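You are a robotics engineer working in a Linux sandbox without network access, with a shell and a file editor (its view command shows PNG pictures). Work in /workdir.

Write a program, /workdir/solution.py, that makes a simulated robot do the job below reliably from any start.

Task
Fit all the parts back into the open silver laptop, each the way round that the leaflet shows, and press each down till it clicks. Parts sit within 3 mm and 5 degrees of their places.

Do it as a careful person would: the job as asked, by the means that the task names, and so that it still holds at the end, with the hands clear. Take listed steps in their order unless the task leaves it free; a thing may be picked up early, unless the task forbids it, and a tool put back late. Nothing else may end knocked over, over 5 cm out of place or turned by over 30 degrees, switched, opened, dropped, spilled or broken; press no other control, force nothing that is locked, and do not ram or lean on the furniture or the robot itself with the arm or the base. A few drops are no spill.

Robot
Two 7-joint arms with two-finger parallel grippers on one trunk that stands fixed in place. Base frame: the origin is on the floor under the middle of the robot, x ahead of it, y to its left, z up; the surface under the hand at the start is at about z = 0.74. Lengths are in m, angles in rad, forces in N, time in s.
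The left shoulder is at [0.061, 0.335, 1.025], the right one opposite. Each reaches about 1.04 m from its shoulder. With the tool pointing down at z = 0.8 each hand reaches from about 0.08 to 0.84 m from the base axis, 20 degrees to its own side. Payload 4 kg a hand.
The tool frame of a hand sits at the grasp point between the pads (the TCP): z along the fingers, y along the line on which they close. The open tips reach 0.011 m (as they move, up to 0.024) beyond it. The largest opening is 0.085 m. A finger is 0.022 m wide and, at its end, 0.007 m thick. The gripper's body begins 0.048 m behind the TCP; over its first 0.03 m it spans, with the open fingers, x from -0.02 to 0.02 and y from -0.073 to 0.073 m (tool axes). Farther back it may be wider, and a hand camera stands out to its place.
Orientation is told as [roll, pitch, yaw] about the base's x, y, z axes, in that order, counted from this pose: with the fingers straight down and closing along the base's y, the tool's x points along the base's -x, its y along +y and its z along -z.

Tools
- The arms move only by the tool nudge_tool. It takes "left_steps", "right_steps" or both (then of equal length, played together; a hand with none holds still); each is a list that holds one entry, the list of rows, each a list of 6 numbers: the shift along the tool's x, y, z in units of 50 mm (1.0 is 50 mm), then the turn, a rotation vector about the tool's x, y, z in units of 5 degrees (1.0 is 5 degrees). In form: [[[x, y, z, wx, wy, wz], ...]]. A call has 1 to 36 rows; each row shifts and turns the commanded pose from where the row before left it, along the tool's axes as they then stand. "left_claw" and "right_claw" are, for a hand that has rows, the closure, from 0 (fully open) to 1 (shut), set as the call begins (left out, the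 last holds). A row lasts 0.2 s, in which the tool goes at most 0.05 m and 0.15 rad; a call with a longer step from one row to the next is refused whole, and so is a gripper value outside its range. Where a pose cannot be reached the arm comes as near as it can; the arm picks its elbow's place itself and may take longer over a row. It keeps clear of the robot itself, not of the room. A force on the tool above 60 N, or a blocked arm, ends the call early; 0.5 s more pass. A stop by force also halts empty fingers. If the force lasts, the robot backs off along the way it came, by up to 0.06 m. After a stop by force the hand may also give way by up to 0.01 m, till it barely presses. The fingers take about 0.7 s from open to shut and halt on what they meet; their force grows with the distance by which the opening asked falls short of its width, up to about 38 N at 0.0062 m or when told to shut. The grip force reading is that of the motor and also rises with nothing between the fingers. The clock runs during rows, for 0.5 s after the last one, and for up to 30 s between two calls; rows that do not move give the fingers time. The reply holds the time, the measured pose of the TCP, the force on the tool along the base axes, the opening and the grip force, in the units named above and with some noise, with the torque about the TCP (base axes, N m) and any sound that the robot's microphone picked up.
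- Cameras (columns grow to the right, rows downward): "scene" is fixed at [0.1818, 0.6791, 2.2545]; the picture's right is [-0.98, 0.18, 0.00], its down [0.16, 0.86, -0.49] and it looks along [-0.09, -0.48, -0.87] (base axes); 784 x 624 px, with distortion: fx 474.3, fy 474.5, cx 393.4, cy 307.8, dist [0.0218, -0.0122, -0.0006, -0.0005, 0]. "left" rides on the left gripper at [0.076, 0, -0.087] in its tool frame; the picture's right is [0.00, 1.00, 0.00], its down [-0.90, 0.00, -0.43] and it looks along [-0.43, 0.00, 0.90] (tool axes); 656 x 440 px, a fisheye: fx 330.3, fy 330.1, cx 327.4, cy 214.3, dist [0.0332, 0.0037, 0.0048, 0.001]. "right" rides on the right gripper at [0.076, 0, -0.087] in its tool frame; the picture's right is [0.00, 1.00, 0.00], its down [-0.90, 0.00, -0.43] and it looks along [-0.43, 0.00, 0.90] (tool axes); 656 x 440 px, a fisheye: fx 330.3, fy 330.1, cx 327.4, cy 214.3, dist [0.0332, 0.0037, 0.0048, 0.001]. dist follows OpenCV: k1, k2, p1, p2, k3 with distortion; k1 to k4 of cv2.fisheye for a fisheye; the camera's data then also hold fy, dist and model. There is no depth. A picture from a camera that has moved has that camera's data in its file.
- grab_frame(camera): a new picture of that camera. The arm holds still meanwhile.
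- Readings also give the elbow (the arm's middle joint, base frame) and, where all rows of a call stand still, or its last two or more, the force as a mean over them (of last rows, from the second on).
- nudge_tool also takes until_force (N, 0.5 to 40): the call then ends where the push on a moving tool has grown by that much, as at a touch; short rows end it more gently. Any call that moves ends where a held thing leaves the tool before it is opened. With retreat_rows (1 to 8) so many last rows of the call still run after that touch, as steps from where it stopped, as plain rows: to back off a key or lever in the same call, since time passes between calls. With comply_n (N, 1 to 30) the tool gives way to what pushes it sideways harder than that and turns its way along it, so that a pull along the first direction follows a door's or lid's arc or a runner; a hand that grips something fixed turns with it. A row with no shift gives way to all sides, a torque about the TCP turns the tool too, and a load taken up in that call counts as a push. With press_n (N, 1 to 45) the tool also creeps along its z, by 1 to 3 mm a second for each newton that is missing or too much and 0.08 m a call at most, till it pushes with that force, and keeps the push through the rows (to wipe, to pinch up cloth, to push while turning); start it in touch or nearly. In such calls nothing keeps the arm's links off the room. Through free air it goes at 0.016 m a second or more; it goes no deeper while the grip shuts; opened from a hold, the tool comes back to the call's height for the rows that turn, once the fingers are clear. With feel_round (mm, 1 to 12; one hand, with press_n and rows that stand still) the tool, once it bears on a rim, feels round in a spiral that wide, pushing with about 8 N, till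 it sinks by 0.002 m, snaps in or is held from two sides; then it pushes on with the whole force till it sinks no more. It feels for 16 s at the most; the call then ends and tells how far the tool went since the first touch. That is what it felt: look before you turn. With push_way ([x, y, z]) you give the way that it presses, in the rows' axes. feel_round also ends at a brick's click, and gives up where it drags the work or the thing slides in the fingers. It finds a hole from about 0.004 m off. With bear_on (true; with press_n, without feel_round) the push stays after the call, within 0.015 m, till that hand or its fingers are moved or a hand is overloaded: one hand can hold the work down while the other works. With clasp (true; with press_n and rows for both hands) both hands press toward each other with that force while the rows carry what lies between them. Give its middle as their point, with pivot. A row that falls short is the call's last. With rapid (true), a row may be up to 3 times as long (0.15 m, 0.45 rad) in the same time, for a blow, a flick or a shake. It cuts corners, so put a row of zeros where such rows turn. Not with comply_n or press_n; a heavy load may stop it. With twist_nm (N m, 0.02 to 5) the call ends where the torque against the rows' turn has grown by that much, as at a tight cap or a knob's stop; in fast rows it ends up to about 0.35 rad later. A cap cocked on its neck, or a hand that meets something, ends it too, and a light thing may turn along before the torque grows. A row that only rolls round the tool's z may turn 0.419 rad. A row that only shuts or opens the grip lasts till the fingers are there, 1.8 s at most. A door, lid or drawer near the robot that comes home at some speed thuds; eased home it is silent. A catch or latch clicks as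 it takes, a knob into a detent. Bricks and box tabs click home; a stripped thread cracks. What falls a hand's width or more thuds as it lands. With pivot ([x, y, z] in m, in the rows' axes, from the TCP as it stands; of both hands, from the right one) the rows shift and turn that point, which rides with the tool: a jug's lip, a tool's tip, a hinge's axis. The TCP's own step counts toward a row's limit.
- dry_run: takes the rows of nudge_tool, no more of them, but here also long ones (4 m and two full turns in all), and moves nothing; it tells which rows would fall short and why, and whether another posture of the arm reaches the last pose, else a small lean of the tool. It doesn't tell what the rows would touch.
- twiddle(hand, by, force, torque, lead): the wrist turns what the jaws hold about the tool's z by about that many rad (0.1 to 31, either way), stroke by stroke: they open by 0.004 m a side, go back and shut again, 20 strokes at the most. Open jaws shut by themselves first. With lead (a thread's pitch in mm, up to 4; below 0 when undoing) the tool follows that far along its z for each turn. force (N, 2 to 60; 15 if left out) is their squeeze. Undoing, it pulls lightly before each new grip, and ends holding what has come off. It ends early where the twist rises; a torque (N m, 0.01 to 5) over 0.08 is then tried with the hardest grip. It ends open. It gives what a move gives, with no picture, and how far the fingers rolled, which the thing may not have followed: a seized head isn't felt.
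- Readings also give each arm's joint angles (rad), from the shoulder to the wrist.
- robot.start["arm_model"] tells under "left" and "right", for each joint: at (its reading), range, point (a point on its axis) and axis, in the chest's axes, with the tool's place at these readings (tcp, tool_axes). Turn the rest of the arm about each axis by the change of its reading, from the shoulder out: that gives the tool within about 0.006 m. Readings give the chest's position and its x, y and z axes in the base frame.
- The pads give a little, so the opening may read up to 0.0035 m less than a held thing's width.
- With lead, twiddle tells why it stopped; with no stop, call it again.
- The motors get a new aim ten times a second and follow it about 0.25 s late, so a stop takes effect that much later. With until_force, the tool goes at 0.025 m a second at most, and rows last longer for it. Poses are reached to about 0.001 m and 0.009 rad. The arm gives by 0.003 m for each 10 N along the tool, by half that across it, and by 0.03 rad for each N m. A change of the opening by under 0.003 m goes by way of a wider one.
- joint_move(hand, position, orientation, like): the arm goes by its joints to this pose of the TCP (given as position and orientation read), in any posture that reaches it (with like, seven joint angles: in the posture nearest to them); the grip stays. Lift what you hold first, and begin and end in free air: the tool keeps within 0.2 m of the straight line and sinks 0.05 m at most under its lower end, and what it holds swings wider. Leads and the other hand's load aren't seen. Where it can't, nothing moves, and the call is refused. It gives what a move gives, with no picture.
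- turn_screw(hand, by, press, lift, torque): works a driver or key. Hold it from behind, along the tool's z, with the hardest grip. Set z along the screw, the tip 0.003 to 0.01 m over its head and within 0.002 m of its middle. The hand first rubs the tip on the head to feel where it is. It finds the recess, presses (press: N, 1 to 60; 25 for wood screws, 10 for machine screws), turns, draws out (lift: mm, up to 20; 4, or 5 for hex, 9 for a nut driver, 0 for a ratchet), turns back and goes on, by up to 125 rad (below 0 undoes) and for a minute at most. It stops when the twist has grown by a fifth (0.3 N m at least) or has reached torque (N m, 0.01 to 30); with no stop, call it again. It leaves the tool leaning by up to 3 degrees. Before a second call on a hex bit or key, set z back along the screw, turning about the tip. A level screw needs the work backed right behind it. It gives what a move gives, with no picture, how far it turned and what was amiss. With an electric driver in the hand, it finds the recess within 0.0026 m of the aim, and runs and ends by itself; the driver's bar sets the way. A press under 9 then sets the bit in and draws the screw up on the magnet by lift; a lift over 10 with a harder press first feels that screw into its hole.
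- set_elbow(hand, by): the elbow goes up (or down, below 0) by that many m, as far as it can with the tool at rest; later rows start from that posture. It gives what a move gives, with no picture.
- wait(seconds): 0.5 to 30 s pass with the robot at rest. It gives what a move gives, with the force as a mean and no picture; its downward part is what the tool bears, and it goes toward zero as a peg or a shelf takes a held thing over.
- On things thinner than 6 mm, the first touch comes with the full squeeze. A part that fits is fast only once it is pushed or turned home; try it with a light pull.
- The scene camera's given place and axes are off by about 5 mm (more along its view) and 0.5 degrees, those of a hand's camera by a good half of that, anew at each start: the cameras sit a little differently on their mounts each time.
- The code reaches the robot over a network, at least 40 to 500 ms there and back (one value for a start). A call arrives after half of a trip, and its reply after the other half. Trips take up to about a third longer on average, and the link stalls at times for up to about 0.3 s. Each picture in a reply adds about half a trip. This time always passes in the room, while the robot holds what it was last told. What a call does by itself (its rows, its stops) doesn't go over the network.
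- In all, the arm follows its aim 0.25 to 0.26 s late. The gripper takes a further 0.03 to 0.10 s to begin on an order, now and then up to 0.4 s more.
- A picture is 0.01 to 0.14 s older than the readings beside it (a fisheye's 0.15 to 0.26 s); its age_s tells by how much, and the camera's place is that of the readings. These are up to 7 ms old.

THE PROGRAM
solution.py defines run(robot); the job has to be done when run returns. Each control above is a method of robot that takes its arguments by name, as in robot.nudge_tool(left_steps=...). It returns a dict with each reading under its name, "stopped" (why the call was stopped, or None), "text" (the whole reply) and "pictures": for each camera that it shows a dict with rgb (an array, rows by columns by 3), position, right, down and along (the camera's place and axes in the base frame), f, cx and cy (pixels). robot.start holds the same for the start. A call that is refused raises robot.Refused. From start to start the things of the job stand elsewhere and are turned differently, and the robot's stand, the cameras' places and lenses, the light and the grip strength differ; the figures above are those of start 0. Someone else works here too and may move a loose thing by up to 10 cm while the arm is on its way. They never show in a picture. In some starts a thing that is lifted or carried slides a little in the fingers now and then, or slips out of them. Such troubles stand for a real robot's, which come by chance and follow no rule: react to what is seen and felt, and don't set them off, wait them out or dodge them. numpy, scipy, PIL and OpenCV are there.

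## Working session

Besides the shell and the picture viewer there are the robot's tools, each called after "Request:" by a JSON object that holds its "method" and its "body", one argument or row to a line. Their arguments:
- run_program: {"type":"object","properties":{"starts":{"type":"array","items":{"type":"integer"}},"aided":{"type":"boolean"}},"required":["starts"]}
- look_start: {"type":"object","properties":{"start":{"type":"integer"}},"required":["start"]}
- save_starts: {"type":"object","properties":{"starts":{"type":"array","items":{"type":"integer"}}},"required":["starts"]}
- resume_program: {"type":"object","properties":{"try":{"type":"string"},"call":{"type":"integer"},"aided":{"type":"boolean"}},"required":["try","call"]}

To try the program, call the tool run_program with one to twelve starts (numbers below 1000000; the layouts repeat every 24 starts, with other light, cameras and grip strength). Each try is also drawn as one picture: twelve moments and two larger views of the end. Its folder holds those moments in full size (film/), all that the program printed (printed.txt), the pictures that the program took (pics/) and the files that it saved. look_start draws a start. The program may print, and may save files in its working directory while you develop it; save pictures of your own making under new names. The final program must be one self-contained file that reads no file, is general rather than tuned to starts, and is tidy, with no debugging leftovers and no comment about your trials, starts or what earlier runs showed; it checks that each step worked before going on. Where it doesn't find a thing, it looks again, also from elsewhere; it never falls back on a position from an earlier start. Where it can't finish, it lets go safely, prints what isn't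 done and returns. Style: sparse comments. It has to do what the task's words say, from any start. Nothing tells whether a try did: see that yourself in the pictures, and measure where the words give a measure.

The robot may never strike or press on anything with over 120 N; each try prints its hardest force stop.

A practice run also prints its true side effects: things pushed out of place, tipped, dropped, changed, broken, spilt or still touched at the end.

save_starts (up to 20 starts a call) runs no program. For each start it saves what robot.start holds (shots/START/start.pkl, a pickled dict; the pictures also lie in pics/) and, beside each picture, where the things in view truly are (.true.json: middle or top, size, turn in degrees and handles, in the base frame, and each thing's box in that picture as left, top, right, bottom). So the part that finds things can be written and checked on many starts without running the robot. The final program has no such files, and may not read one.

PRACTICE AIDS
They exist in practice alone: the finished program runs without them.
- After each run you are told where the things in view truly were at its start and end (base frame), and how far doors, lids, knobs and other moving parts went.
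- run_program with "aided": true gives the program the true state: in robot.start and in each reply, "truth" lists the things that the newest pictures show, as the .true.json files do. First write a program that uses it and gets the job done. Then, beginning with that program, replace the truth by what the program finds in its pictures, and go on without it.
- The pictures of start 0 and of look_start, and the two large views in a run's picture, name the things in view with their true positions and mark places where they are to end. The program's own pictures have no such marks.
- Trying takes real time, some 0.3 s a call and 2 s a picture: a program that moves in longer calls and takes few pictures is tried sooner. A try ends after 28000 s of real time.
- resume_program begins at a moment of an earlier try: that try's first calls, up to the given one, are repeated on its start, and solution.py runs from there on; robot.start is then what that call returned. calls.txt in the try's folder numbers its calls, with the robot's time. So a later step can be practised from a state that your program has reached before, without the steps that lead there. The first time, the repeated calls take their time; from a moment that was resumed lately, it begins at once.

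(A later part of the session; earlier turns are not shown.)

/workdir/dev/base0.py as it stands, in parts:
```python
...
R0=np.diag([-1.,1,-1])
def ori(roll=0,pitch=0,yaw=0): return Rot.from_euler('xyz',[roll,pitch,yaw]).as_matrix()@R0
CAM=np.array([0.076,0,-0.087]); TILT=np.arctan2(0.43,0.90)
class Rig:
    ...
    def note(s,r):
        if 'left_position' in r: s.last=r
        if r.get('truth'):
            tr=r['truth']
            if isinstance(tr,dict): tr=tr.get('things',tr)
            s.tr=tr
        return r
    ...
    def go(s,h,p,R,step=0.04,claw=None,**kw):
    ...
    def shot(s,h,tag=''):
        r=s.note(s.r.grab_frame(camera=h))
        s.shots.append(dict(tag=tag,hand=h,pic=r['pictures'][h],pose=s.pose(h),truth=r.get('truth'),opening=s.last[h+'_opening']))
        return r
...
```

View /workdir/pics/a.png

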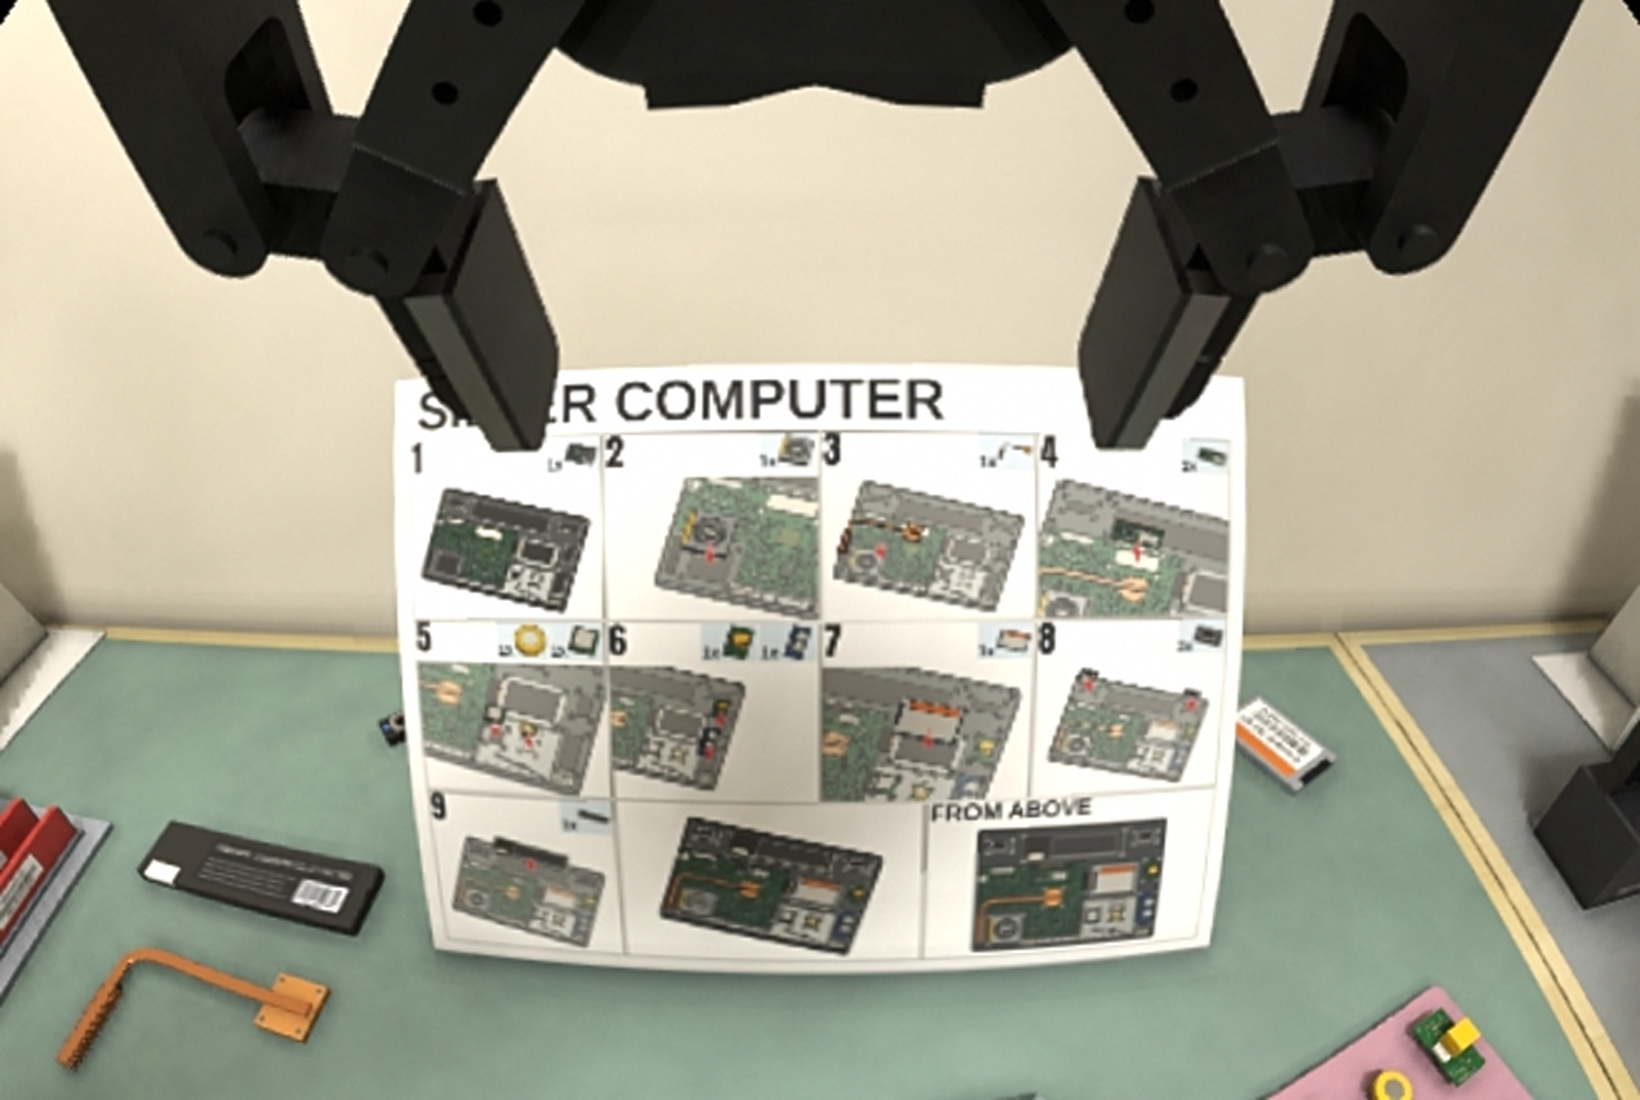

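View /workdir/pics/b.png

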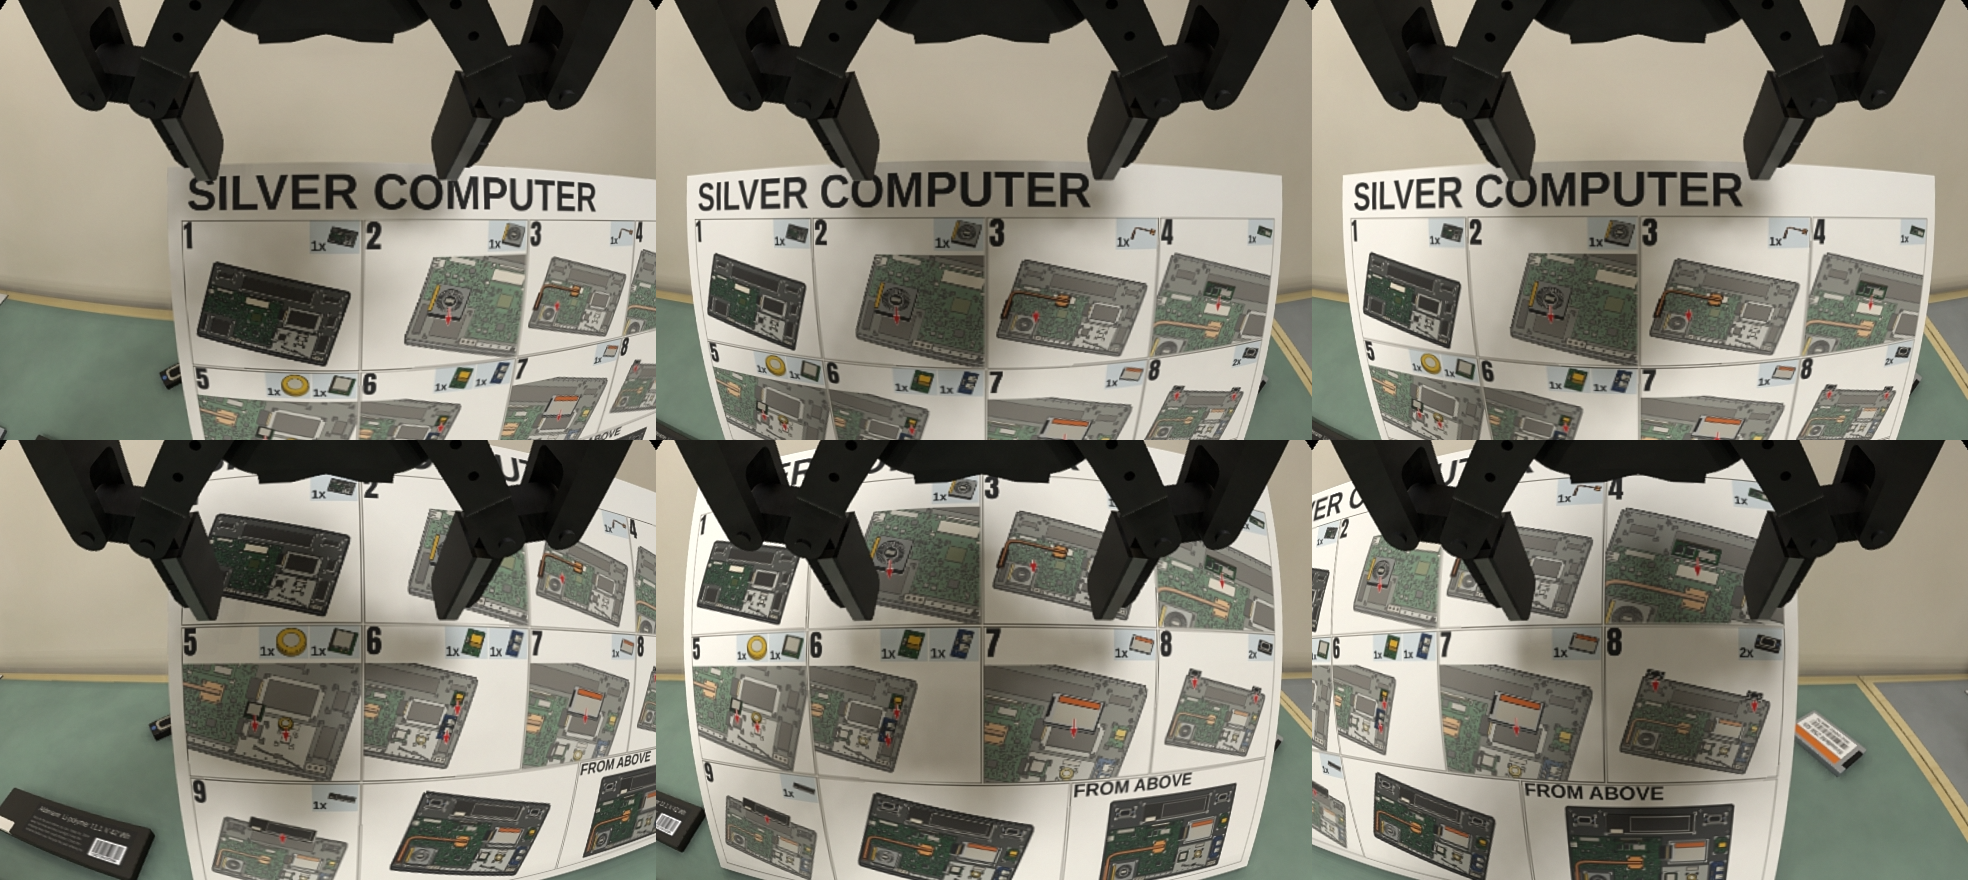

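View /workdir/pics/c.png

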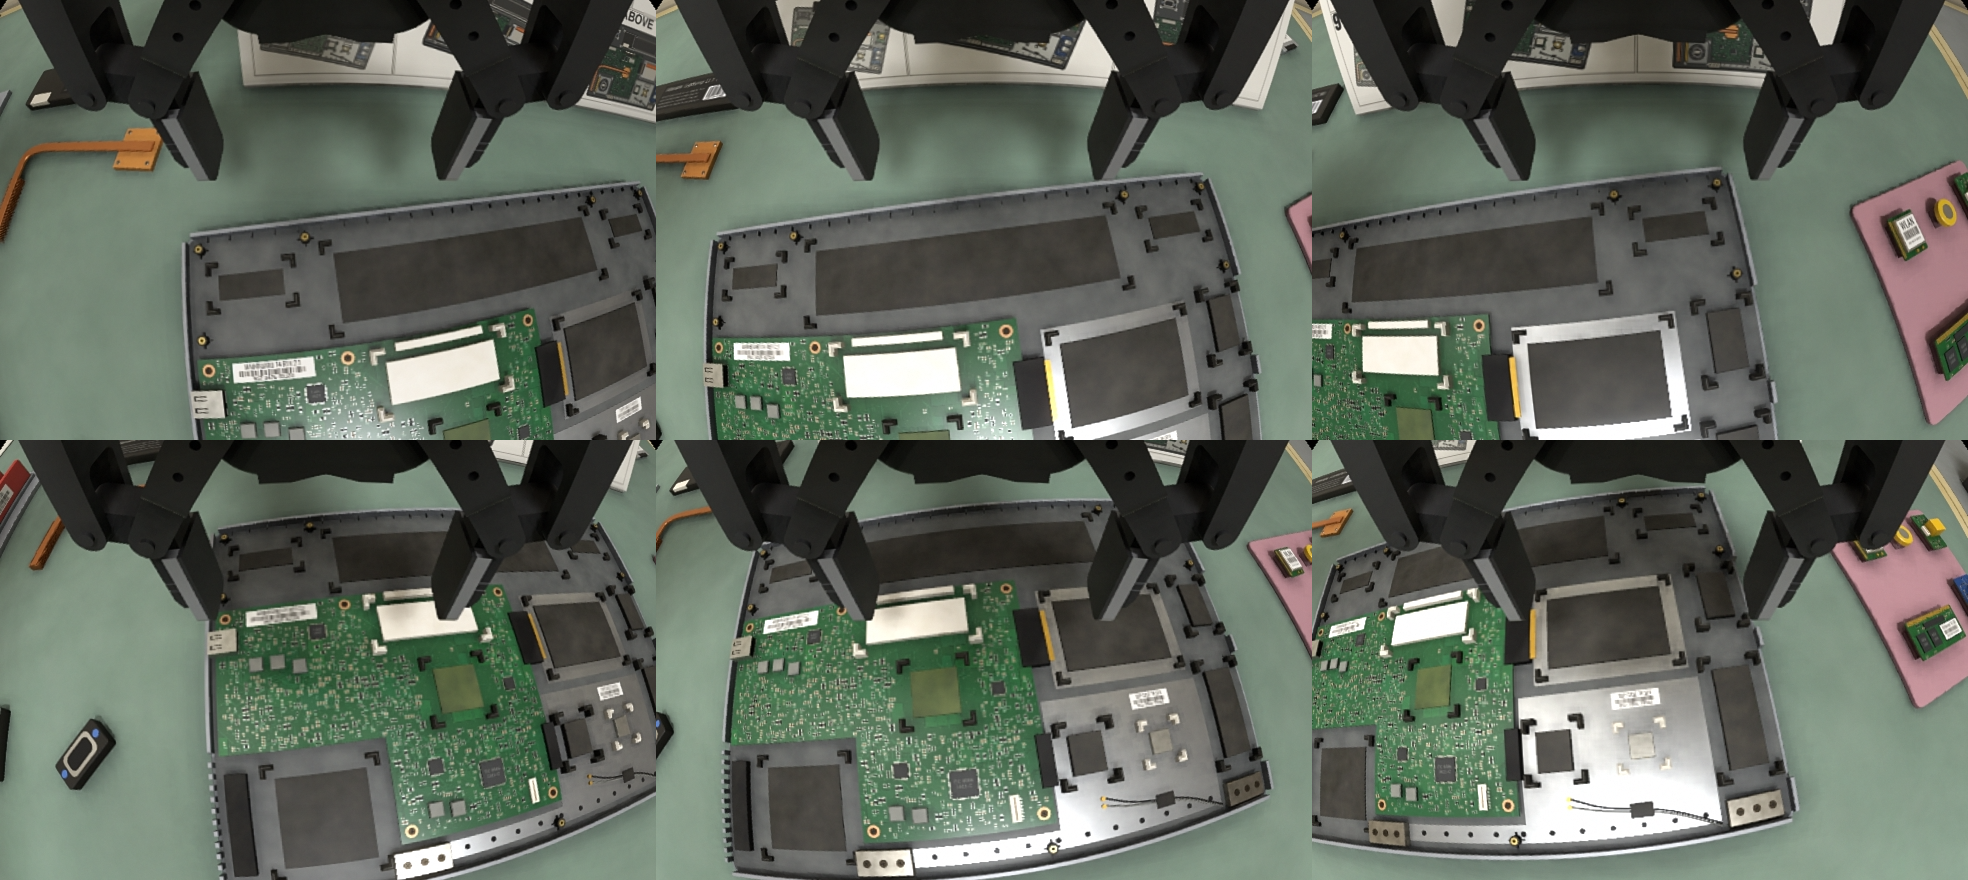

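View /workdir/runs/003_start20/film.png

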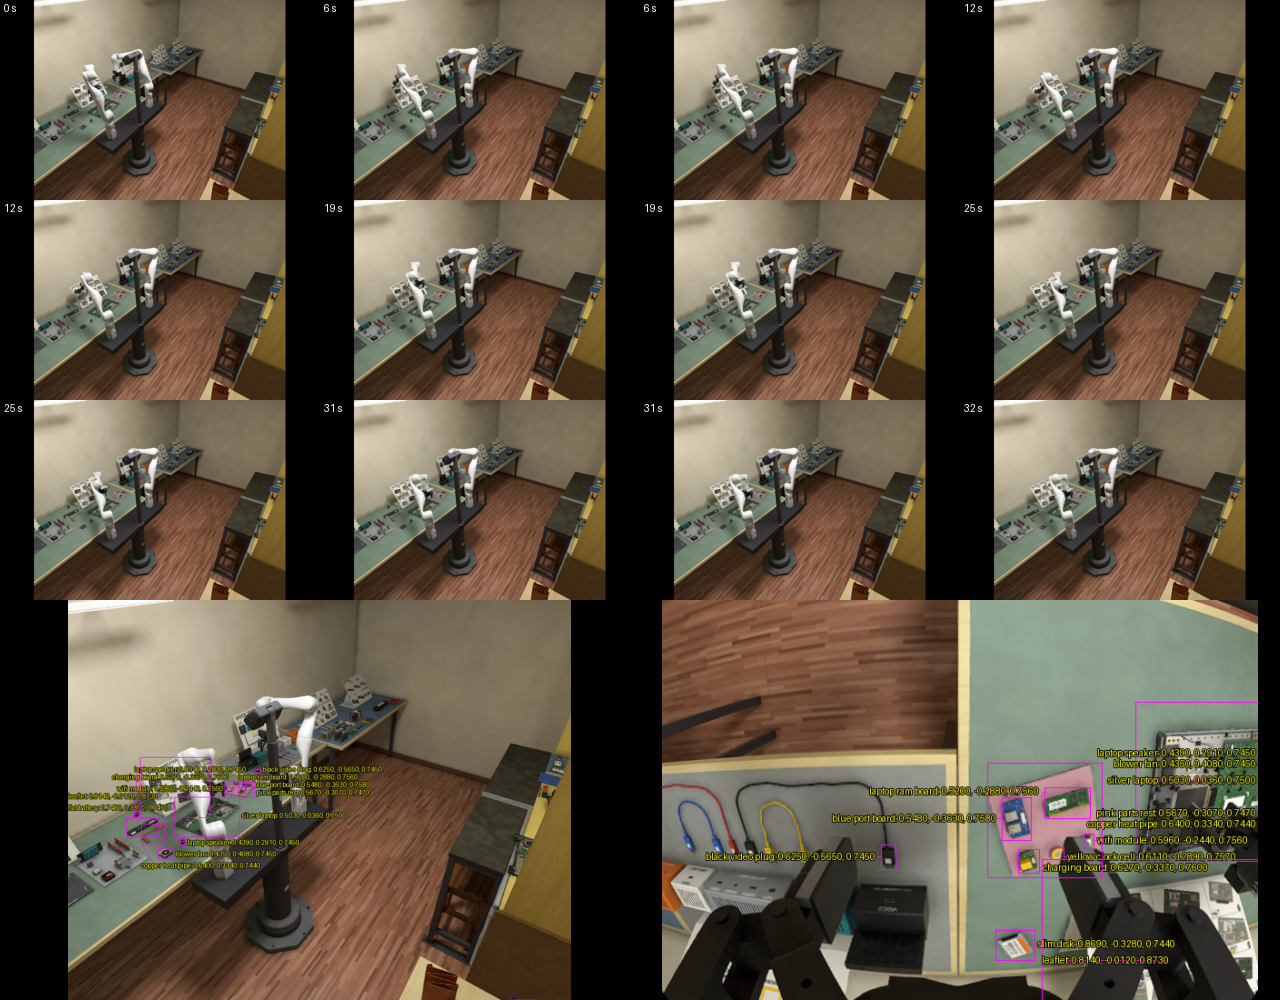

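```bash
cd /workdir; cat > dev/cam.py <<'E'
import numpy as np, cv2, pickle, json
from scipy.spatial.transform import Rotation as Rot
class Cam:
    def __init__(s,pic,corr=None):
        s.pic=pic; s.rgb=pic.get('rgb')
        R=np.array([pic['right'],pic['down'],pic['along']],float).T
        u,_,v=np.linalg.svd(R); s.R0=u@v; s.p0=np.array(pic['position'],float)
        s.f=np.array([pic['f'],pic['fy']]); s.c=np.array([pic['cx'],pic['cy']]); s.k=np.array(pic['dist'])[:4]
        s.set(corr)
    def set(s,corr):
        if corr is None: corr=np.zeros(6)
        s.R=s.R0@Rot.from_rotvec(corr[3:6]).as_matrix(); s.p=s.p0+s.R0@corr[:3]; return s
    def proj(s,P):
        q=(np.asarray(P)-s.p)@s.R
        r=np.hypot(q[...,0],q[...,1])+1e-12; t=np.arctan2(r,q[...,2]); t2=t*t
        d=t*(1+t2*(s.k[0]+t2*(s.k[1]+t2*(s.k[2]+t2*s.k[3]))))
        return q[...,:2]*(d/r)[...,None]*s.f+s.c
    def ray(s,uv):
        m=(np.asarray(uv,float)-s.c)/s.f; d=np.linalg.norm(m,axis=-1)+1e-12; t=d.copy()
        for _ in range(10):
            t2=t*t; t=d/(1+t2*(s.k[0]+t2*(s.k[1]+t2*(s.k[2]+t2*s.k[3]))))
        return np.concatenate([m*(np.sin(t)/d)[...,None],np.cos(t)[...,None]],-1)@s.R.T
    def onz(s,uv,z):
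        r=s.ray(uv); return s.p+r*((z-s.p[2])/r[...,2])[...,None]
    def sample(s,P,img=None,interp=cv2.INTER_CUBIC):
        uv=s.proj(P).astype(np.float32)
        return cv2.remap(s.rgb if img is None else img,uv[...,0],uv[...,1],interp)
def grid(o,ex,ey,w,h,res):
    xs=(np.arange(round(w/res))+0.5)*res-w/2; ys=h/2-(np.arange(round(h/res))+0.5)*res
    return np.array(o)+xs[None,:,None]*np.array(ex)+ys[:,None,None]*np.array(ey)
def flat(o,yaw,w,h,res):
    c,s=np.cos(yaw),np.sin(yaw); return grid(o,[c,s,0],[-s,c,0],w,h,res)
def save(n,rgb): cv2.imwrite(n,np.ascontiguousarray(np.clip(rgb,0,255).astype(np.uint8)[...,::-1]))
def loadpic(path):
    d=json.load(open(path+'.json')); d['rgb']=cv2.imread(path+'.png')[...,::-1].copy(); return d
def truth(s):
    th={}
    for c in ['scene','left','right']:
        for t in json.load(open(f'/workdir/shots/{s}/pics/000_{c}.true.json'))['things']:
            th[(t['name'],tuple(t['centre']))]=t
    return list(th.values())
E
cat > t.py <<'E'
import sys; sys.path.insert(0,'dev')
from cam import *
from scipy.optimize import least_squares
S=pickle.load(open('runs/003_start20/shots.pkl','rb'))
c=Cam(S[0]['pic'])
uv=np.array([[395,380],[1244,377],[1210,946],[435,948]])/2.5
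uv=np.array([655,439])-uv
def f(x):
    R=Rot.from_euler('yz',[-x[3],x[4]]).as_matrix()
    P=x[:3]+np.array([[.1485,.21,0],[.1485,-.21,0],[-.1485,-.21,0],[-.1485,.21,0]])@R.T
    return (c.proj(P)-uv).ravel()
r=least_squares(f,[0.8,0,0.87,1.0,0]); print(r.x,np.degrees(r.x[3:]),r.fun)
# laptops of all starts
ims=[]
for s in range(24):
    d=pickle.load(open(f'shots/{s}/start.pkl','rb')); T=[t for t in truth(s) if t['name']=='silver laptop'][0]
    cs=[Cam(d['pictures'][h]) for h in('left','right')]
    c=min(cs,key=lambda c:np.linalg.norm(c.p[:2]-T['centre'][:2]))
    ims.append(c.sample(flat([*T['centre'][:2],0.747],np.radians(T['yaw']),0.36,0.25,0.0012)))
save('pics/a.png',np.vstack([np.hstack(ims[i:i+6]) for i in range(0,24,6)]))
for s in range(0,24,3):
    d=pickle.load(open(f'shots/{s}/start.pkl','rb'))
    for h in('left','right'):
        p=d['pictures'][h]; print(s,h,p['rgb'].shape,p['f'],p['fy'],p['cx'],p['cy'],p['dist'],np.round(p['position']-d[h+'_position'],4),p['along'])
E
python3 t.py
```

```text
[ 0.79582128 -0.01363509  0.87290759  1.04502203  0.00338704] [59.87535174  0.19406311] [ 0.00515894 -0.601914   -0.42257687 -0.78534685 -0.57011814  0.98752902
  1.08820343  0.49057273]
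0 left (440, 656, 3) 330.3 330.1 327.4 214.3 [0.0332 0.0037 0.0048 0.001 ] [-0.0759 -0.0001  0.0867] [ 4.308e-01  5.000e-04 -9.024e-01]
0 right (440, 656, 3) 330.3 330.1 327.4 214.3 [0.0332 0.0037 0.0048 0.001 ] [-0.0763  0.0001  0.0868] [ 4.325e-01  4.000e-04 -9.016e-01]
3 left (440, 656, 3) 330.3 330.1 327.4 214.3 [0.0332 0.0037 0.0048 0.001 ] [-0.0768  0.0003  0.0871] [ 4.300e-01  9.000e-04 -9.029e-01]
3 right (440, 656, 3) 330.3 330.1 327.4 214.3 [0.0332 0.0037 0.0048 0.001 ] [-0.0763  0.0001  0.0868] [ 0.4296  0.001  -0.9031]
6 left (440, 656, 3) 330.3 330.1 327.4 214.3 [0.0332 0.0037 0.0048 0.001 ] [-0.0761  0.0002  0.0866] [ 4.313e-01 -5.000e-04 -9.023e-01]
6 right (440, 656, 3) 330.3 330.1 327.4 214.3 [0.0332 0.0037 0.0048 0.001 ] [-0.0761  0.0001  0.0869] [ 4.320e-01 -1.000e-04 -9.019e-01]
9 left (440, 656, 3) 330.3 330.1 327.4 214.3 [0.0332 0.0037 0.0048 0.001 ] [-0.0759  0.0002  0.0869] [ 0.4304  0.     -0.9026]
9 right (440, 656, 3) 330.3 330.1 327.4 214.3 [0.0332 0.0037 0.0048 0.001 ] [-0.0762  0.0001  0.0866] [ 0.4307  0.0014 -0.9025]
12 left (440, 656, 3) 330.3 330.1 327.4 214.3 [0.0332 0.0037 0.0048 0.001 ] [-0.0769 -0.0003  0.0866] [ 0.4303  0.0016 -0.9027]
12 right (440, 656, 3) 330.3 330.1 327.4 214.3 [0.0332 0.0037 0.0048 0.001 ] [-0.0765  0.      0.087 ] [ 0.4311  0.0026 -0.9023]
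15 left (440, 656, 3) 330.3 330.1 327.4 214.3 [0.0332 0.0037 0.0048 0.001 ] [-0.076   0.0002  0.0869] [ 0.4303  0.     -0.9027]
15 right (440, 656, 3) 330.3 330.1 327.4 214.3 [0.0332 0.0037 0.0048 0.001 ] [-0.0761  0.      0.0868] [ 4.310e-01  2.000e-04 -9.024e-01]
18 left (440, 656, 3) 330.3 330.1 327.4 214.3 [0.0332 0.0037 0.0048 0.001 ] [-0.0763  0.0003  0.087 ] [ 4.319e-01 -9.000e-04 -9.019e-01]
18 right (440, 656, 3) 330.3 330.1 327.4 214.3 [0.0332 0.0037 0.0048 0.001 ] [-0.076   0.      0.0869] [ 4.323e-01 -7.000e-04 -9.018e-01]
21 left (440, 656, 3) 330.3 330.1 327.4 214.3 [0.0332 0.0037 0.0048 0.001 ] [-0.0764  0.0001  0.0871] [ 4.295e-01  6.000e-04 -9.031e-01]
21 right (440, 656, 3) 330.3 330.1 327.4 214.3 [0.0332 0.0037 0.0048 0.001 ] [-0.0763 -0.0004  0.087 ] [ 0.4296  0.0011 -0.9031]
```

View /workdir/pics/a.png

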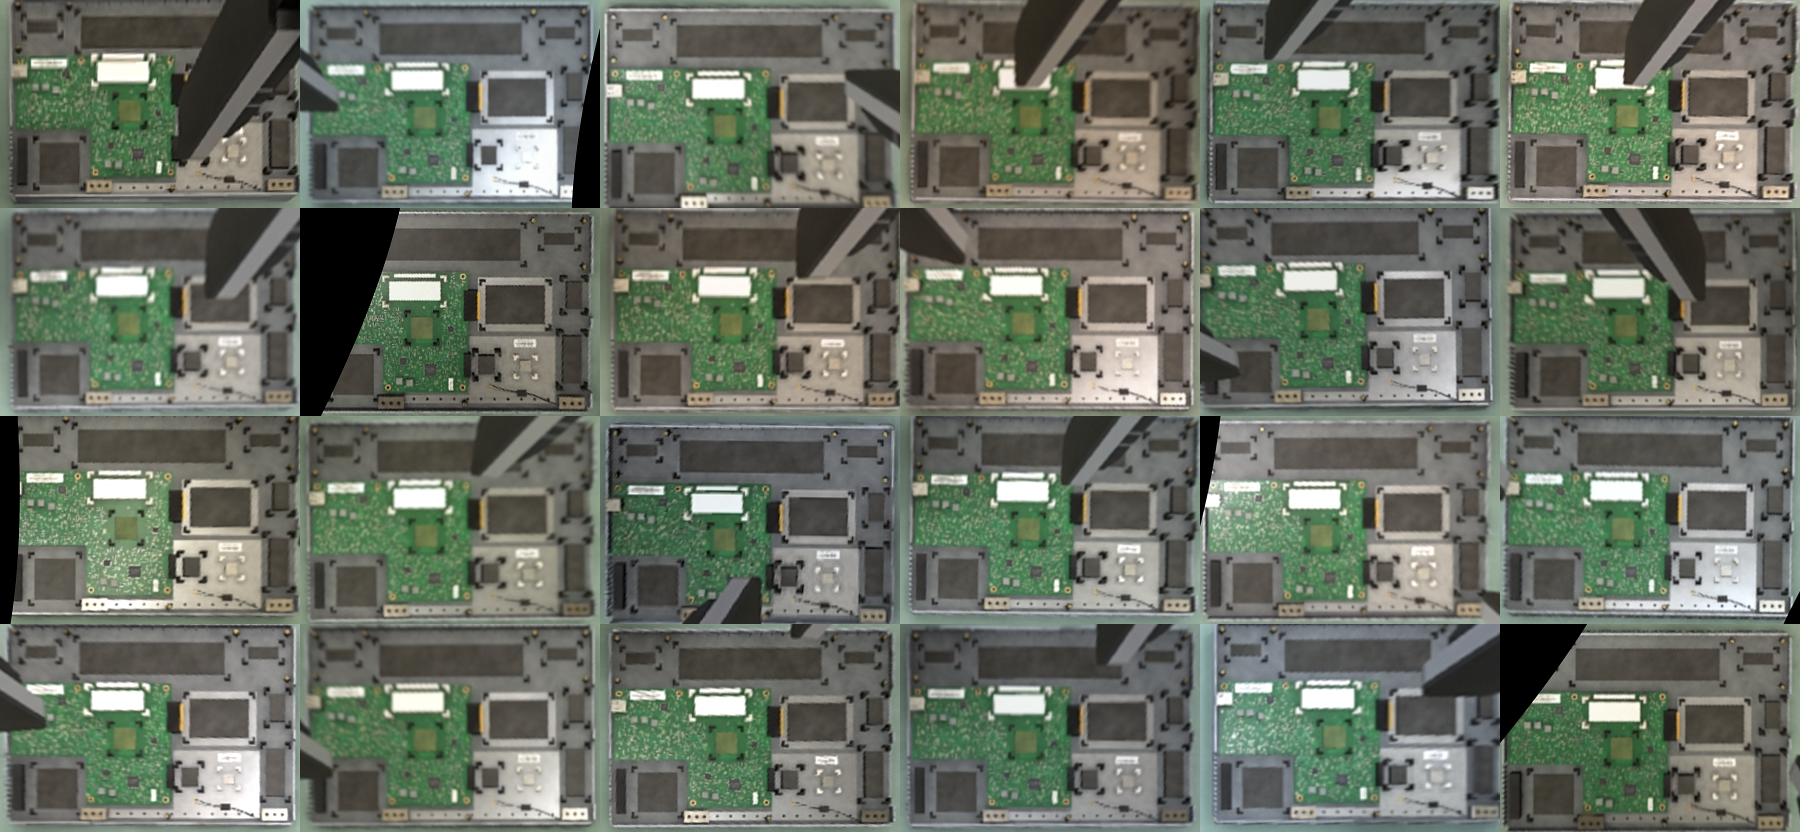

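```bash
cd /workdir; cat > dev/e2.py <<'E'
def run(robot):
    t0=time.time()
    g=Rig(robot)
    T={t['name']:t for t in g.tr}
    L=np.array([0.796,-0.012,0.873]); n=np.array([-0.866,0,0.5]); u=np.array([0.5,0,0.866])
    g.go('right',[0.4,-0.45,1.0],ori(0,0,-0.5))
    R=ori(0,-0.8,0)
    g.go('left',L+n*0.25+[0,0.15,0]-R@CAM,R)
    for r,cols in((0.075,(0.15,0.05,-0.05,-0.15)),(-0.02,(-0.15,-0.05,0.05,0.15)),(-0.10,(0.15,0.02,-0.11,-0.15))):
        for c in cols:
            g.go('left',L+n*0.13+u*r+[0,c,0]-R@CAM,R); g.shot('left','leaf')
    g.go('left',[0.55,0.0,0.95],ori())
    C=np.array(T['silver laptop']['centre'])
    def over(h,P,z,yaw,tag,back=0.03):
        R=ori(0,0,yaw)
        c=np.array([P[0],P[1],z])+R[:,0]*back
        g.go(h,c-R@CAM,R); g.go(h,c-R@CAM,R); g.shot(h,tag)
    for yaw in (0,1.2,2.4,3.6,4.7):
        over('left',C+[0,0.04,0],0.92,yaw,'cal')
    over('left',C+[0,0.04,0],1.0,3.2,'cal')
    for dx,ys in((0.075,(0.13,0.045,-0.045,-0.13)),(0,(-0.13,-0.045,0.045,0.13)),(-0.075,(0.13,0.045,-0.045,-0.13))):
        for dy in ys:
            over('left',C+[dx-dy*0.12,dy+dx*0.12,0],0.875,3.26,'lap',0.02)
    over('left',C+[0,0.04,0],0.95,1.6,'cal')
    for nm,P in(('speaker',[0.439,0.291]),('fan',[0.435,0.408]),('pipe',[0.64,0.334]),('battery',[0.72,0.339])):
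        for yaw in((0.3,1.8,3.3) if nm in('speaker','pipe') else (3.3,1.8,0.3)):
            if nm=='battery' and yaw<1: P=[0.66,0.339]
            over('left',P,0.87 if nm in('speaker','fan') else 0.89,yaw,nm,0.04)
    g.go('left',[0.45,0.2,0.95],ori(0,0,0.3))
    for yaw in (-0.3,-1.8,-3.3):
        for P in ([0.52,-0.288],[0.548,-0.363],[0.627,-0.337],[0.603,-0.266]):
            over('right',P,0.88,yaw,'rest',0.04)
    g.go('left',[0.4,0.4,0.95],ori(0,0,0.3))
    for yaw in (-4.7,-3.6,-2.4,-1.2,0):
        over('right',C+[0,0.02,0],0.92,yaw,'cal')
    g.go('right',[0.42,-0.05,0.95],ori(0,-1.0,1.57-0.9))
    g.go('left',[0.55,0.2,0.95],ori(0,0,0.8))
    g.shot('right','hand')
    g.go('left',[0.55,0.2,0.95],ori(0,0,2.37))
    g.shot('right','hand')
    r=robot.dry_run(left_steps=[[[0,0,0,0,0,0],[10,0,0,0,0,0],[0,-14,0,0,0,0]]]); print(r)
    Z=[0.]*6
    for c in(0.2,0.4,0.6,0.7,0.8,1.0,0):
        r=g.note(robot.nudge_tool(left_steps=[[Z,Z]],left_claw=c)); print(c,r['left_opening'],r['left_grip_force'],r['time'],r['left_position']); g.shot('left','claw')
    for d in([.01,0,0],[.01,0,0],[.01,0,0],[-.01,0,0],[-.01,0,0],[-.01,0,0],[0,.01,0],[0,.01,0],[0,.01,0],[0,-.01,0],[0,-.01,0],[0,-.01,0],[0,0,.4],[0,0,.4],[0,0,-.4],[0,0,-.4]):
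        r=g.note(robot.nudge_tool(left_steps=[[d+[0,0,0]]])); print(d,r['time'],r['left_position'],r['left_orientation'])
    g.save()
    print('real',time.time()-t0)
E
cat dev/base0.py dev/e2.py > solution.py
```

```text
(no output)
```

Request:
{"method": "run_program", "body": {
  "starts": [20],
  "aided": true
}}

```text
start 20: the program ran to its end; ended at 204 s after 209 calls; force stops 0; side effects: none; picture: runs/004_start20/film.png
truly, at the start (base frame, m): silver laptop middle [0.503, 0.036, 0.75], turned -83.0 degrees; blower fan middle [0.435, 0.408, 0.745], turned -175.0 degrees; copper heat pipe middle [0.64, 0.334, 0.744], turned -96.0 degrees; laptop ram board middle [0.52, -0.288, 0.756], turned -72.0 degrees; wifi module middle [0.596, -0.244, 0.756], turned -72.0 degrees; yellow clock cell middle [0.611, -0.289, 0.757], turned -72.0 degrees; slim disk middle [0.869, -0.328, 0.744], turned 28.0 degrees; blue port board middle [0.548, -0.363, 0.758], turned -72.0 degrees; charging board middle [0.627, -0.337, 0.76], turned -72.0 degrees; flat battery middle [0.748, 0.339, 0.745], turned -94.0 degrees; laptop speaker middle [0.894, 0.28, 0.745], turned 130.0 degrees; laptop speaker middle [0.439, 0.291, 0.745], turned -39.0 degrees; pink parts rest middle [0.567, -0.307, 0.747], turned -72.0 degrees; black video plug middle [0.625, -0.565, 0.745], turned -90.0 degrees; leaflet middle [0.814, -0.012, 0.873], turned -90.0 degrees
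truly, at the end (base frame, m): silver laptop middle [0.503, 0.036, 0.75], turned -83.0 degrees; blower fan middle [0.435, 0.408, 0.745], turned -175.0 degrees; copper heat pipe middle [0.64, 0.334, 0.744], turned -96.0 degrees; laptop ram board middle [0.52, -0.288, 0.756], turned -72.0 degrees; wifi module middle [0.596, -0.244, 0.756], turned -72.0 degrees; yellow clock cell middle [0.611, -0.289, 0.757], turned -72.0 degrees; slim disk middle [0.869, -0.328, 0.744], turned 28.0 degrees; blue port board middle [0.548, -0.363, 0.758], turned -72.0 degrees; flat battery middle [0.748, 0.339, 0.745], turned -94.0 degrees; laptop speaker middle [0.894, 0.28, 0.745], turned 130.0 degrees; laptop speaker middle [0.439, 0.291, 0.745], turned -39.0 degrees; leaflet middle [0.814, -0.012, 0.873], turned -90.0 degrees; pink parts rest middle [0.567, -0.307, 0.747], turned -72.0 degrees; power module middle [0.543, 0.512, 0.766], turned -90.0 degrees; red ram stick middle [0.685, 0.508, 0.763], turned -90.0 degrees; red ram stick middle [0.685, 0.55, 0.763], turned -90.0 degrees
0.026, 0.04, 0.012], 'yaw': -72.0, 'tilt': 0, 'foot_top_z': [0.754, 0.765]}, {'name': 'flat battery', 'centre': [0.748, 0.339, 0.745], 'size': [0.18, 0.046, 0.011], 'yaw': -94.0, 'tilt': 0, 'foot_top_z': [0.74, 0.751]}, {'name': 'laptop speaker', 'centre': [0.894, 0.28, 0.745], 'size': [0.044, 0.022, 0.01], 'yaw': 130.0, 'tilt': 0, 'foot_top_z': [0.74, 0.75]}, {'name': 'laptop speaker', 'centre': [0.439, 0.291, 0.745], 'size': [0.044, 0.022, 0.01], 'yaw': -39.0, 'tilt': 0, 'foot_top_z': [0.74, 0.75]}, {'name': 'leaflet', 'centre': [0.814, -0.012, 0.873], 'size': [0.42, 0.193, 0.265], 'yaw': -90.0, 'tilt': 0, 'foot_top_z': [0.74, 1.005]}, {'name': 'pink parts rest', 'centre': [0.567, -0.307, 0.747], 'size':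 [0.16, 0.164, 0.014], 'yaw': -72.0, 'tilt': 0, 'foot_top_z': [0.74, 0.754]}, {'name': 'power module', 'centre': [0.543, 0.512, 0.766], 'size': [0.01, 0.05, 0.04], 'yaw': -90.0, 'tilt': 0, 'foot_top_z': [0.746, 0.786]}, {'name': 'red ram stick', 'centre': [0.685, 0.508, 0.763], 'size': [0.006, 0.133, 0.034], 'yaw': -90.0, 'tilt': 0, 'foot_top_z': [0.746, 0.78]}], 'pictures': {}}
0.2 0.0684 0.1 181.7 [0.5488, 0.2002, 0.949]
0.4 0.0512 0.1 183.0 [0.5488, 0.2002, 0.949]
0.6 0.0345 0.1 184.3 [0.5488, 0.2002, 0.949]
0.7 0.0249 0.1 185.6 [0.5488, 0.2002, 0.949]
0.8 0.0173 0.0 186.9 [0.5488, 0.2002, 0.949]
1.0 0.0002 32.3 188.4 [0.5488, 0.2002, 0.949]
0 0.0852 0.2 190.3 [0.5488, 0.2002, 0.949]
[0.01, 0, 0] 191.2 [0.5494, 0.1993, 0.9491] [0.004, -0.002, 2.368]
[0.01, 0, 0] 192.0 [0.5494, 0.1993, 0.9489] [0.004, -0.002, 2.368]
[0.01, 0, 0] 192.9 [0.55, 0.1985, 0.9492] [0.004, -0.002, 2.368]
[-0.01, 0, 0] 194.5 [0.55, 0.1986, 0.9492] [0.004, -0.002, 2.368]
[-0.01, 0, 0] 195.3 [0.5493, 0.1993, 0.9488] [0.004, -0.002, 2.368]
[-0.01, 0, 0] 196.0 [0.5495, 0.1988, 0.9488] [0.004, -0.002, 2.368]
[0, 0.01, 0] 196.8 [0.5484, 0.1992, 0.9487] [0.004, -0.002, 2.368]
[0, 0.01, 0] 197.6 [0.5488, 0.1982, 0.9488] [0.004, -0.002, 2.368]
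[0, 0.01, 0] 198.4 [0.5479, 0.1978, 0.9488] [0.004, -0.002, 2.368]
[0, -0.01, 0] 199.2 [0.5479, 0.1978, 0.9489] [0.004, -0.002, 2.368]
[0, -0.01, 0] 200.0 [0.549, 0.1984, 0.9488] [0.004, -0.002, 2.368]
[0, -0.01, 0] 200.8 [0.5489, 0.1983, 0.9487] [0.004, -0.002, 2.368]
[0, 0, 0.4] 201.7 [0.5482, 0.1976, 0.9291] [0.004, -0.002, 2.368]
[0, 0, 0.4] 202.5 [0.5485, 0.1983, 0.9091] [0.004, -0.002, 2.368]
[0, 0, -0.4] 203.3 [0.5479, 0.1987, 0.9284] [0.002, 0.0, 2.368]
[0, 0, -0.4] 204.0 [0.5486, 0.1981, 0.9495] [0.002, 0.0, 2.368]
real 151.68208599090576
```

```bash
cd /workdir; grep -v truth runs/004_start20/printed.txt | awk 'NR%5==0' | cut -c1-140 | head -30; grep truth runs/004_start20/printed.txt | cut -c1-900; cat > t.py <<'E'
import sys; sys.path.insert(0,'dev')
from cam import *
S=pickle.load(open('runs/004_start20/shots.pkl','rb'))
print([(i,s['tag']) for i,s in enumerate(S)])
L=np.array([0.796,-0.012,0.873]); u=np.array([0.5,0,0.866])
k=0; ims=[]
for r,cols in((0.075,(0.15,0.05,-0.05,-0.15)),(-0.02,(-0.15,-0.05,0.05,0.15)),(-0.10,(0.15,0.02,-0.11,-0.15))):
    for c in cols:
        ims.append(Cam(S[k]['pic']).sample(grid(L+u*r+[0,c,0],[0,-1,0],u,0.11,0.09,0.0002))); k+=1
save('pics/a.png',np.vstack([np.hstack([ims[i] for i in row]) for row in((1,2,3),(7,6,5),(4,8,9))]))
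save('pics/b.png',Cam(S[10]['pic']).sample(grid(L+u*-0.104+[0,-0.128,0],[0,-1,0],u,0.115,0.085,0.00008)))
E
python3 t.py
```

```text
left err [-0.28  1.2  -0.06] [-0.08 -0.17  0.15] 9.0 [0.531, 1.066, -0.33, 0.592, 0.906, 0.946, 2.204] []
left err [ 0.22 -2.2  -1.79] [ 0.2   0.11 -0.25] 18.5 [0.321, 0.785, -0.073, 1.454, 1.168, 0.326, 1.77] []
left err [-0.7 -0.2 -1.2] [ 0.11 -0.11 -0.29] 28.0 [0.36, 0.805, -0.532, 1.056, 0.386, 1.37, 2.32] []
left err [-0.58 -0.47 -0.6 ] [-0.01  0.16 -0.11] 36.7 [0.586, 0.623, 0.134, 1.744, -0.113, 0.784, 0.347] []
left err [-0.93 -0.4  -0.3 ] [ 0.11 -0.   -0.28] 44.0 [1.007, 0.836, 0.735, 1.503, -0.611, 1.044, -1.676] []
left err [-1.29 -0.58  0.1 ] [0.26 0.26 0.01] 51.5 [0.717, 0.81, 0.37, 1.58, -0.361, 0.827, -0.323] []
left err [-1.99 -1.08 -0.1 ] [ 0.09  0.18 -0.05] 56.5 [0.881, 1.038, 0.375, 1.04, -0.36, 1.126, -0.639] []
left err [-1.49 -1.28  0.8 ] [-0.14  0.21 -0.1 ] 61.8 [0.829, 0.712, 0.363, 1.806, -0.377, 0.693, -0.37] []
left err [ 0.01 -0.38  1.7 ] [ 0.09  0.24 -0.1 ] 66.8 [0.778, 0.553, 0.321, 2.178, -0.38, 0.466, -0.276] []
left err [-2.69  0.52 -0.4 ] [0.26 0.26 0.01] 72.7 [1.155, 0.862, 0.398, 1.466, -0.386, 0.897, -0.757] []
left err [0.11 0.06 0.7 ] [ 0.08  0.14 -0.17] 80.8 [-0.19, 0.682, -0.37, 1.943, 0.422, 0.595, 2.384] []
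left err [-0.65  1.08  0.7 ] [-0.23 -0.04 -0.45] 89.7 [0.082, 0.578, 0.412, 2.19, -0.52, 0.466, 0.59] []
left err [-0.49 -0.04  0.4 ] [ 0.08  0.32 -0.17] 97.9 [-0.473, 0.691, -0.377, 1.927, 0.429, 0.607, 2.66] []
left err [-0.45 -0.22 -0.3 ] [-0.11 -0.02  0.01] 107.3 [0.202, 0.824, 0.353, 1.477, -0.33, 0.901, 0.094] []
left err [-0.42 -1.06 -0.8 ] [ 0.16  0.33 -0.11] 114.0 [-0.059, 1.049, 0.019, 0.923, -0.016, 1.175, 1.419] []
right err [-0.09  0.04 -1.4 ] [ 0.03  0.11 -0.11] 125.5 [-0.354, 0.88, -0.705, 1.642, 0.698, 0.89, 2.211] []
right err [ 0.61 -1.06  0.4 ] [-0.22  0.07 -0.11] 130.9 [-0.244, 1.012, -0.695, 1.295, 0.67, 1.068, 2.304] []
right err [-0.02 -0.44 -0.9 ] [-0.17  0.04  0.11] 137.5 [-0.358, 0.763, -0.342, 1.691, 0.351, 0.75, 1.189] []
right err [-0.45  0.62  0.3 ] [-0.14 -0.15 -0.13] 144.6 [0.166, 0.635, 0.075, 1.915, -0.075, 0.592, -0.204] []
right err [0.15 0.22 0.4 ] [-0.02 -0.11 -0.01] 149.8 [0.037, 0.799, 0.07, 1.525, -0.068, 0.819, -0.099] []
right err [-2.13  0.3   0.2 ] [ 0.12 -0.23  0.39] 157.3 [0.991, 0.944, 0.482, 1.124, -0.421, 1.162, -2.073] []
right err [ 0.33 -0.43 -0.3 ] [ 0.08 -0.21  0.06] 166.2 [0.426, 0.866, -0.414, 1.309, 0.365, 1.037, 1.049] []
left err [-1.1  0.8  0.4] [-0.    0.16 -0.17] 177.0 [0.094, 0.564, -0.265, 1.429, 0.152, 1.171, 1.963] []
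0.7 0.0249 0.1 185.6 [0.5488, 0.2002, 0.949]
[0.01, 0, 0] 192.0 [0.5494, 0.1993, 0.9489] [0.004, -0.002, 2.368]
[0, 0.01, 0] 196.8 [0.5484, 0.1992, 0.9487] [0.004, -0.002, 2.368]
[0, -0.01, 0] 200.8 [0.5489, 0.1983, 0.9487] [0.004, -0.002, 2.368]
real 151.68208599090576
{'stopped': None, 'text': 'left hand would fall short: row 2, 3 (row 2: joint 4 at its end (1 is at the shoulder); short by 0.289 m and 0.0 rad; no clear posture reaches the last pose from here)', 'left hand would fall short': 'row 2, 3 (row 2: joint 4 at its end (1 is at the shoulder); short by 0.289 m and 0.0 rad; no clear posture reaches the last pose from here)', 'truth': [{'name': 'silver laptop', 'centre': [0.503, 0.036, 0.75], 'size': [0.34, 0.236, 0.02], 'yaw': -83.0, 'tilt': 0, 'foot_top_z': [0.74, 0.76]}, {'name': 'blower fan', 'centre': [0.435, 0.408, 0.745], 'size': [0.056, 0.056, 0.011], 'yaw': -175.0, 'tilt': 0, 'foot_top_z': [0.74, 0.751]}, {'name': 'copper heat pipe', 'centre': [0.64, 0.334, 0.744], 'size': [0.151, 0.102, 0.008], 'yaw': -96.0, 'tilt': 0, 'foot_top_z': [0.74, 0.748]}, {'name': 'laptop ram board', 'centre': [0.52, -0.288, 0.756], 'size': [0.068, 0.03, 0.004
[(0, 'leaf'), (1, 'leaf'), (2, 'leaf'), (3, 'leaf'), (4, 'leaf'), (5, 'leaf'), (6, 'leaf'), (7, 'leaf'), (8, 'leaf'), (9, 'leaf'), (10, 'leaf'), (11, 'leaf'), (12, 'cal'), (13, 'cal'), (14, 'cal'), (15, 'cal'), (16, 'cal'), (17, 'cal'), (18, 'lap'), (19, 'lap'), (20, 'lap'), (21, 'lap'), (22, 'lap'), (23, 'lap'), (24, 'lap'), (25, 'lap'), (26, 'lap'), (27, 'lap'), (28, 'lap'), (29, 'lap'), (30, 'cal'), (31, 'speaker'), (32, 'speaker'), (33, 'speaker'), (34, 'fan'), (35, 'fan'), (36, 'fan'), (37, 'pipe'), (38, 'pipe'), (39, 'pipe'), (40, 'battery'), (41, 'battery'), (42, 'battery'), (43, 'rest'), (44, 'rest'), (45, 'rest'),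 (46, 'rest'), (47, 'rest'), (48, 'rest'), (49, 'rest'), (50, 'rest'), (51, 'rest'), (52, 'rest'), (53, 'rest'), (54, 'rest'), (55, 'cal'), (56, 'cal'), (57, 'cal'), (58, 'cal'), (59, 'cal'), (60, 'hand'), (61, 'hand'), (62, 'claw'), (63, 'claw'), (64, 'claw'), (65, 'claw'), (66, 'claw'), (67, 'claw'), (68, 'claw')]
```

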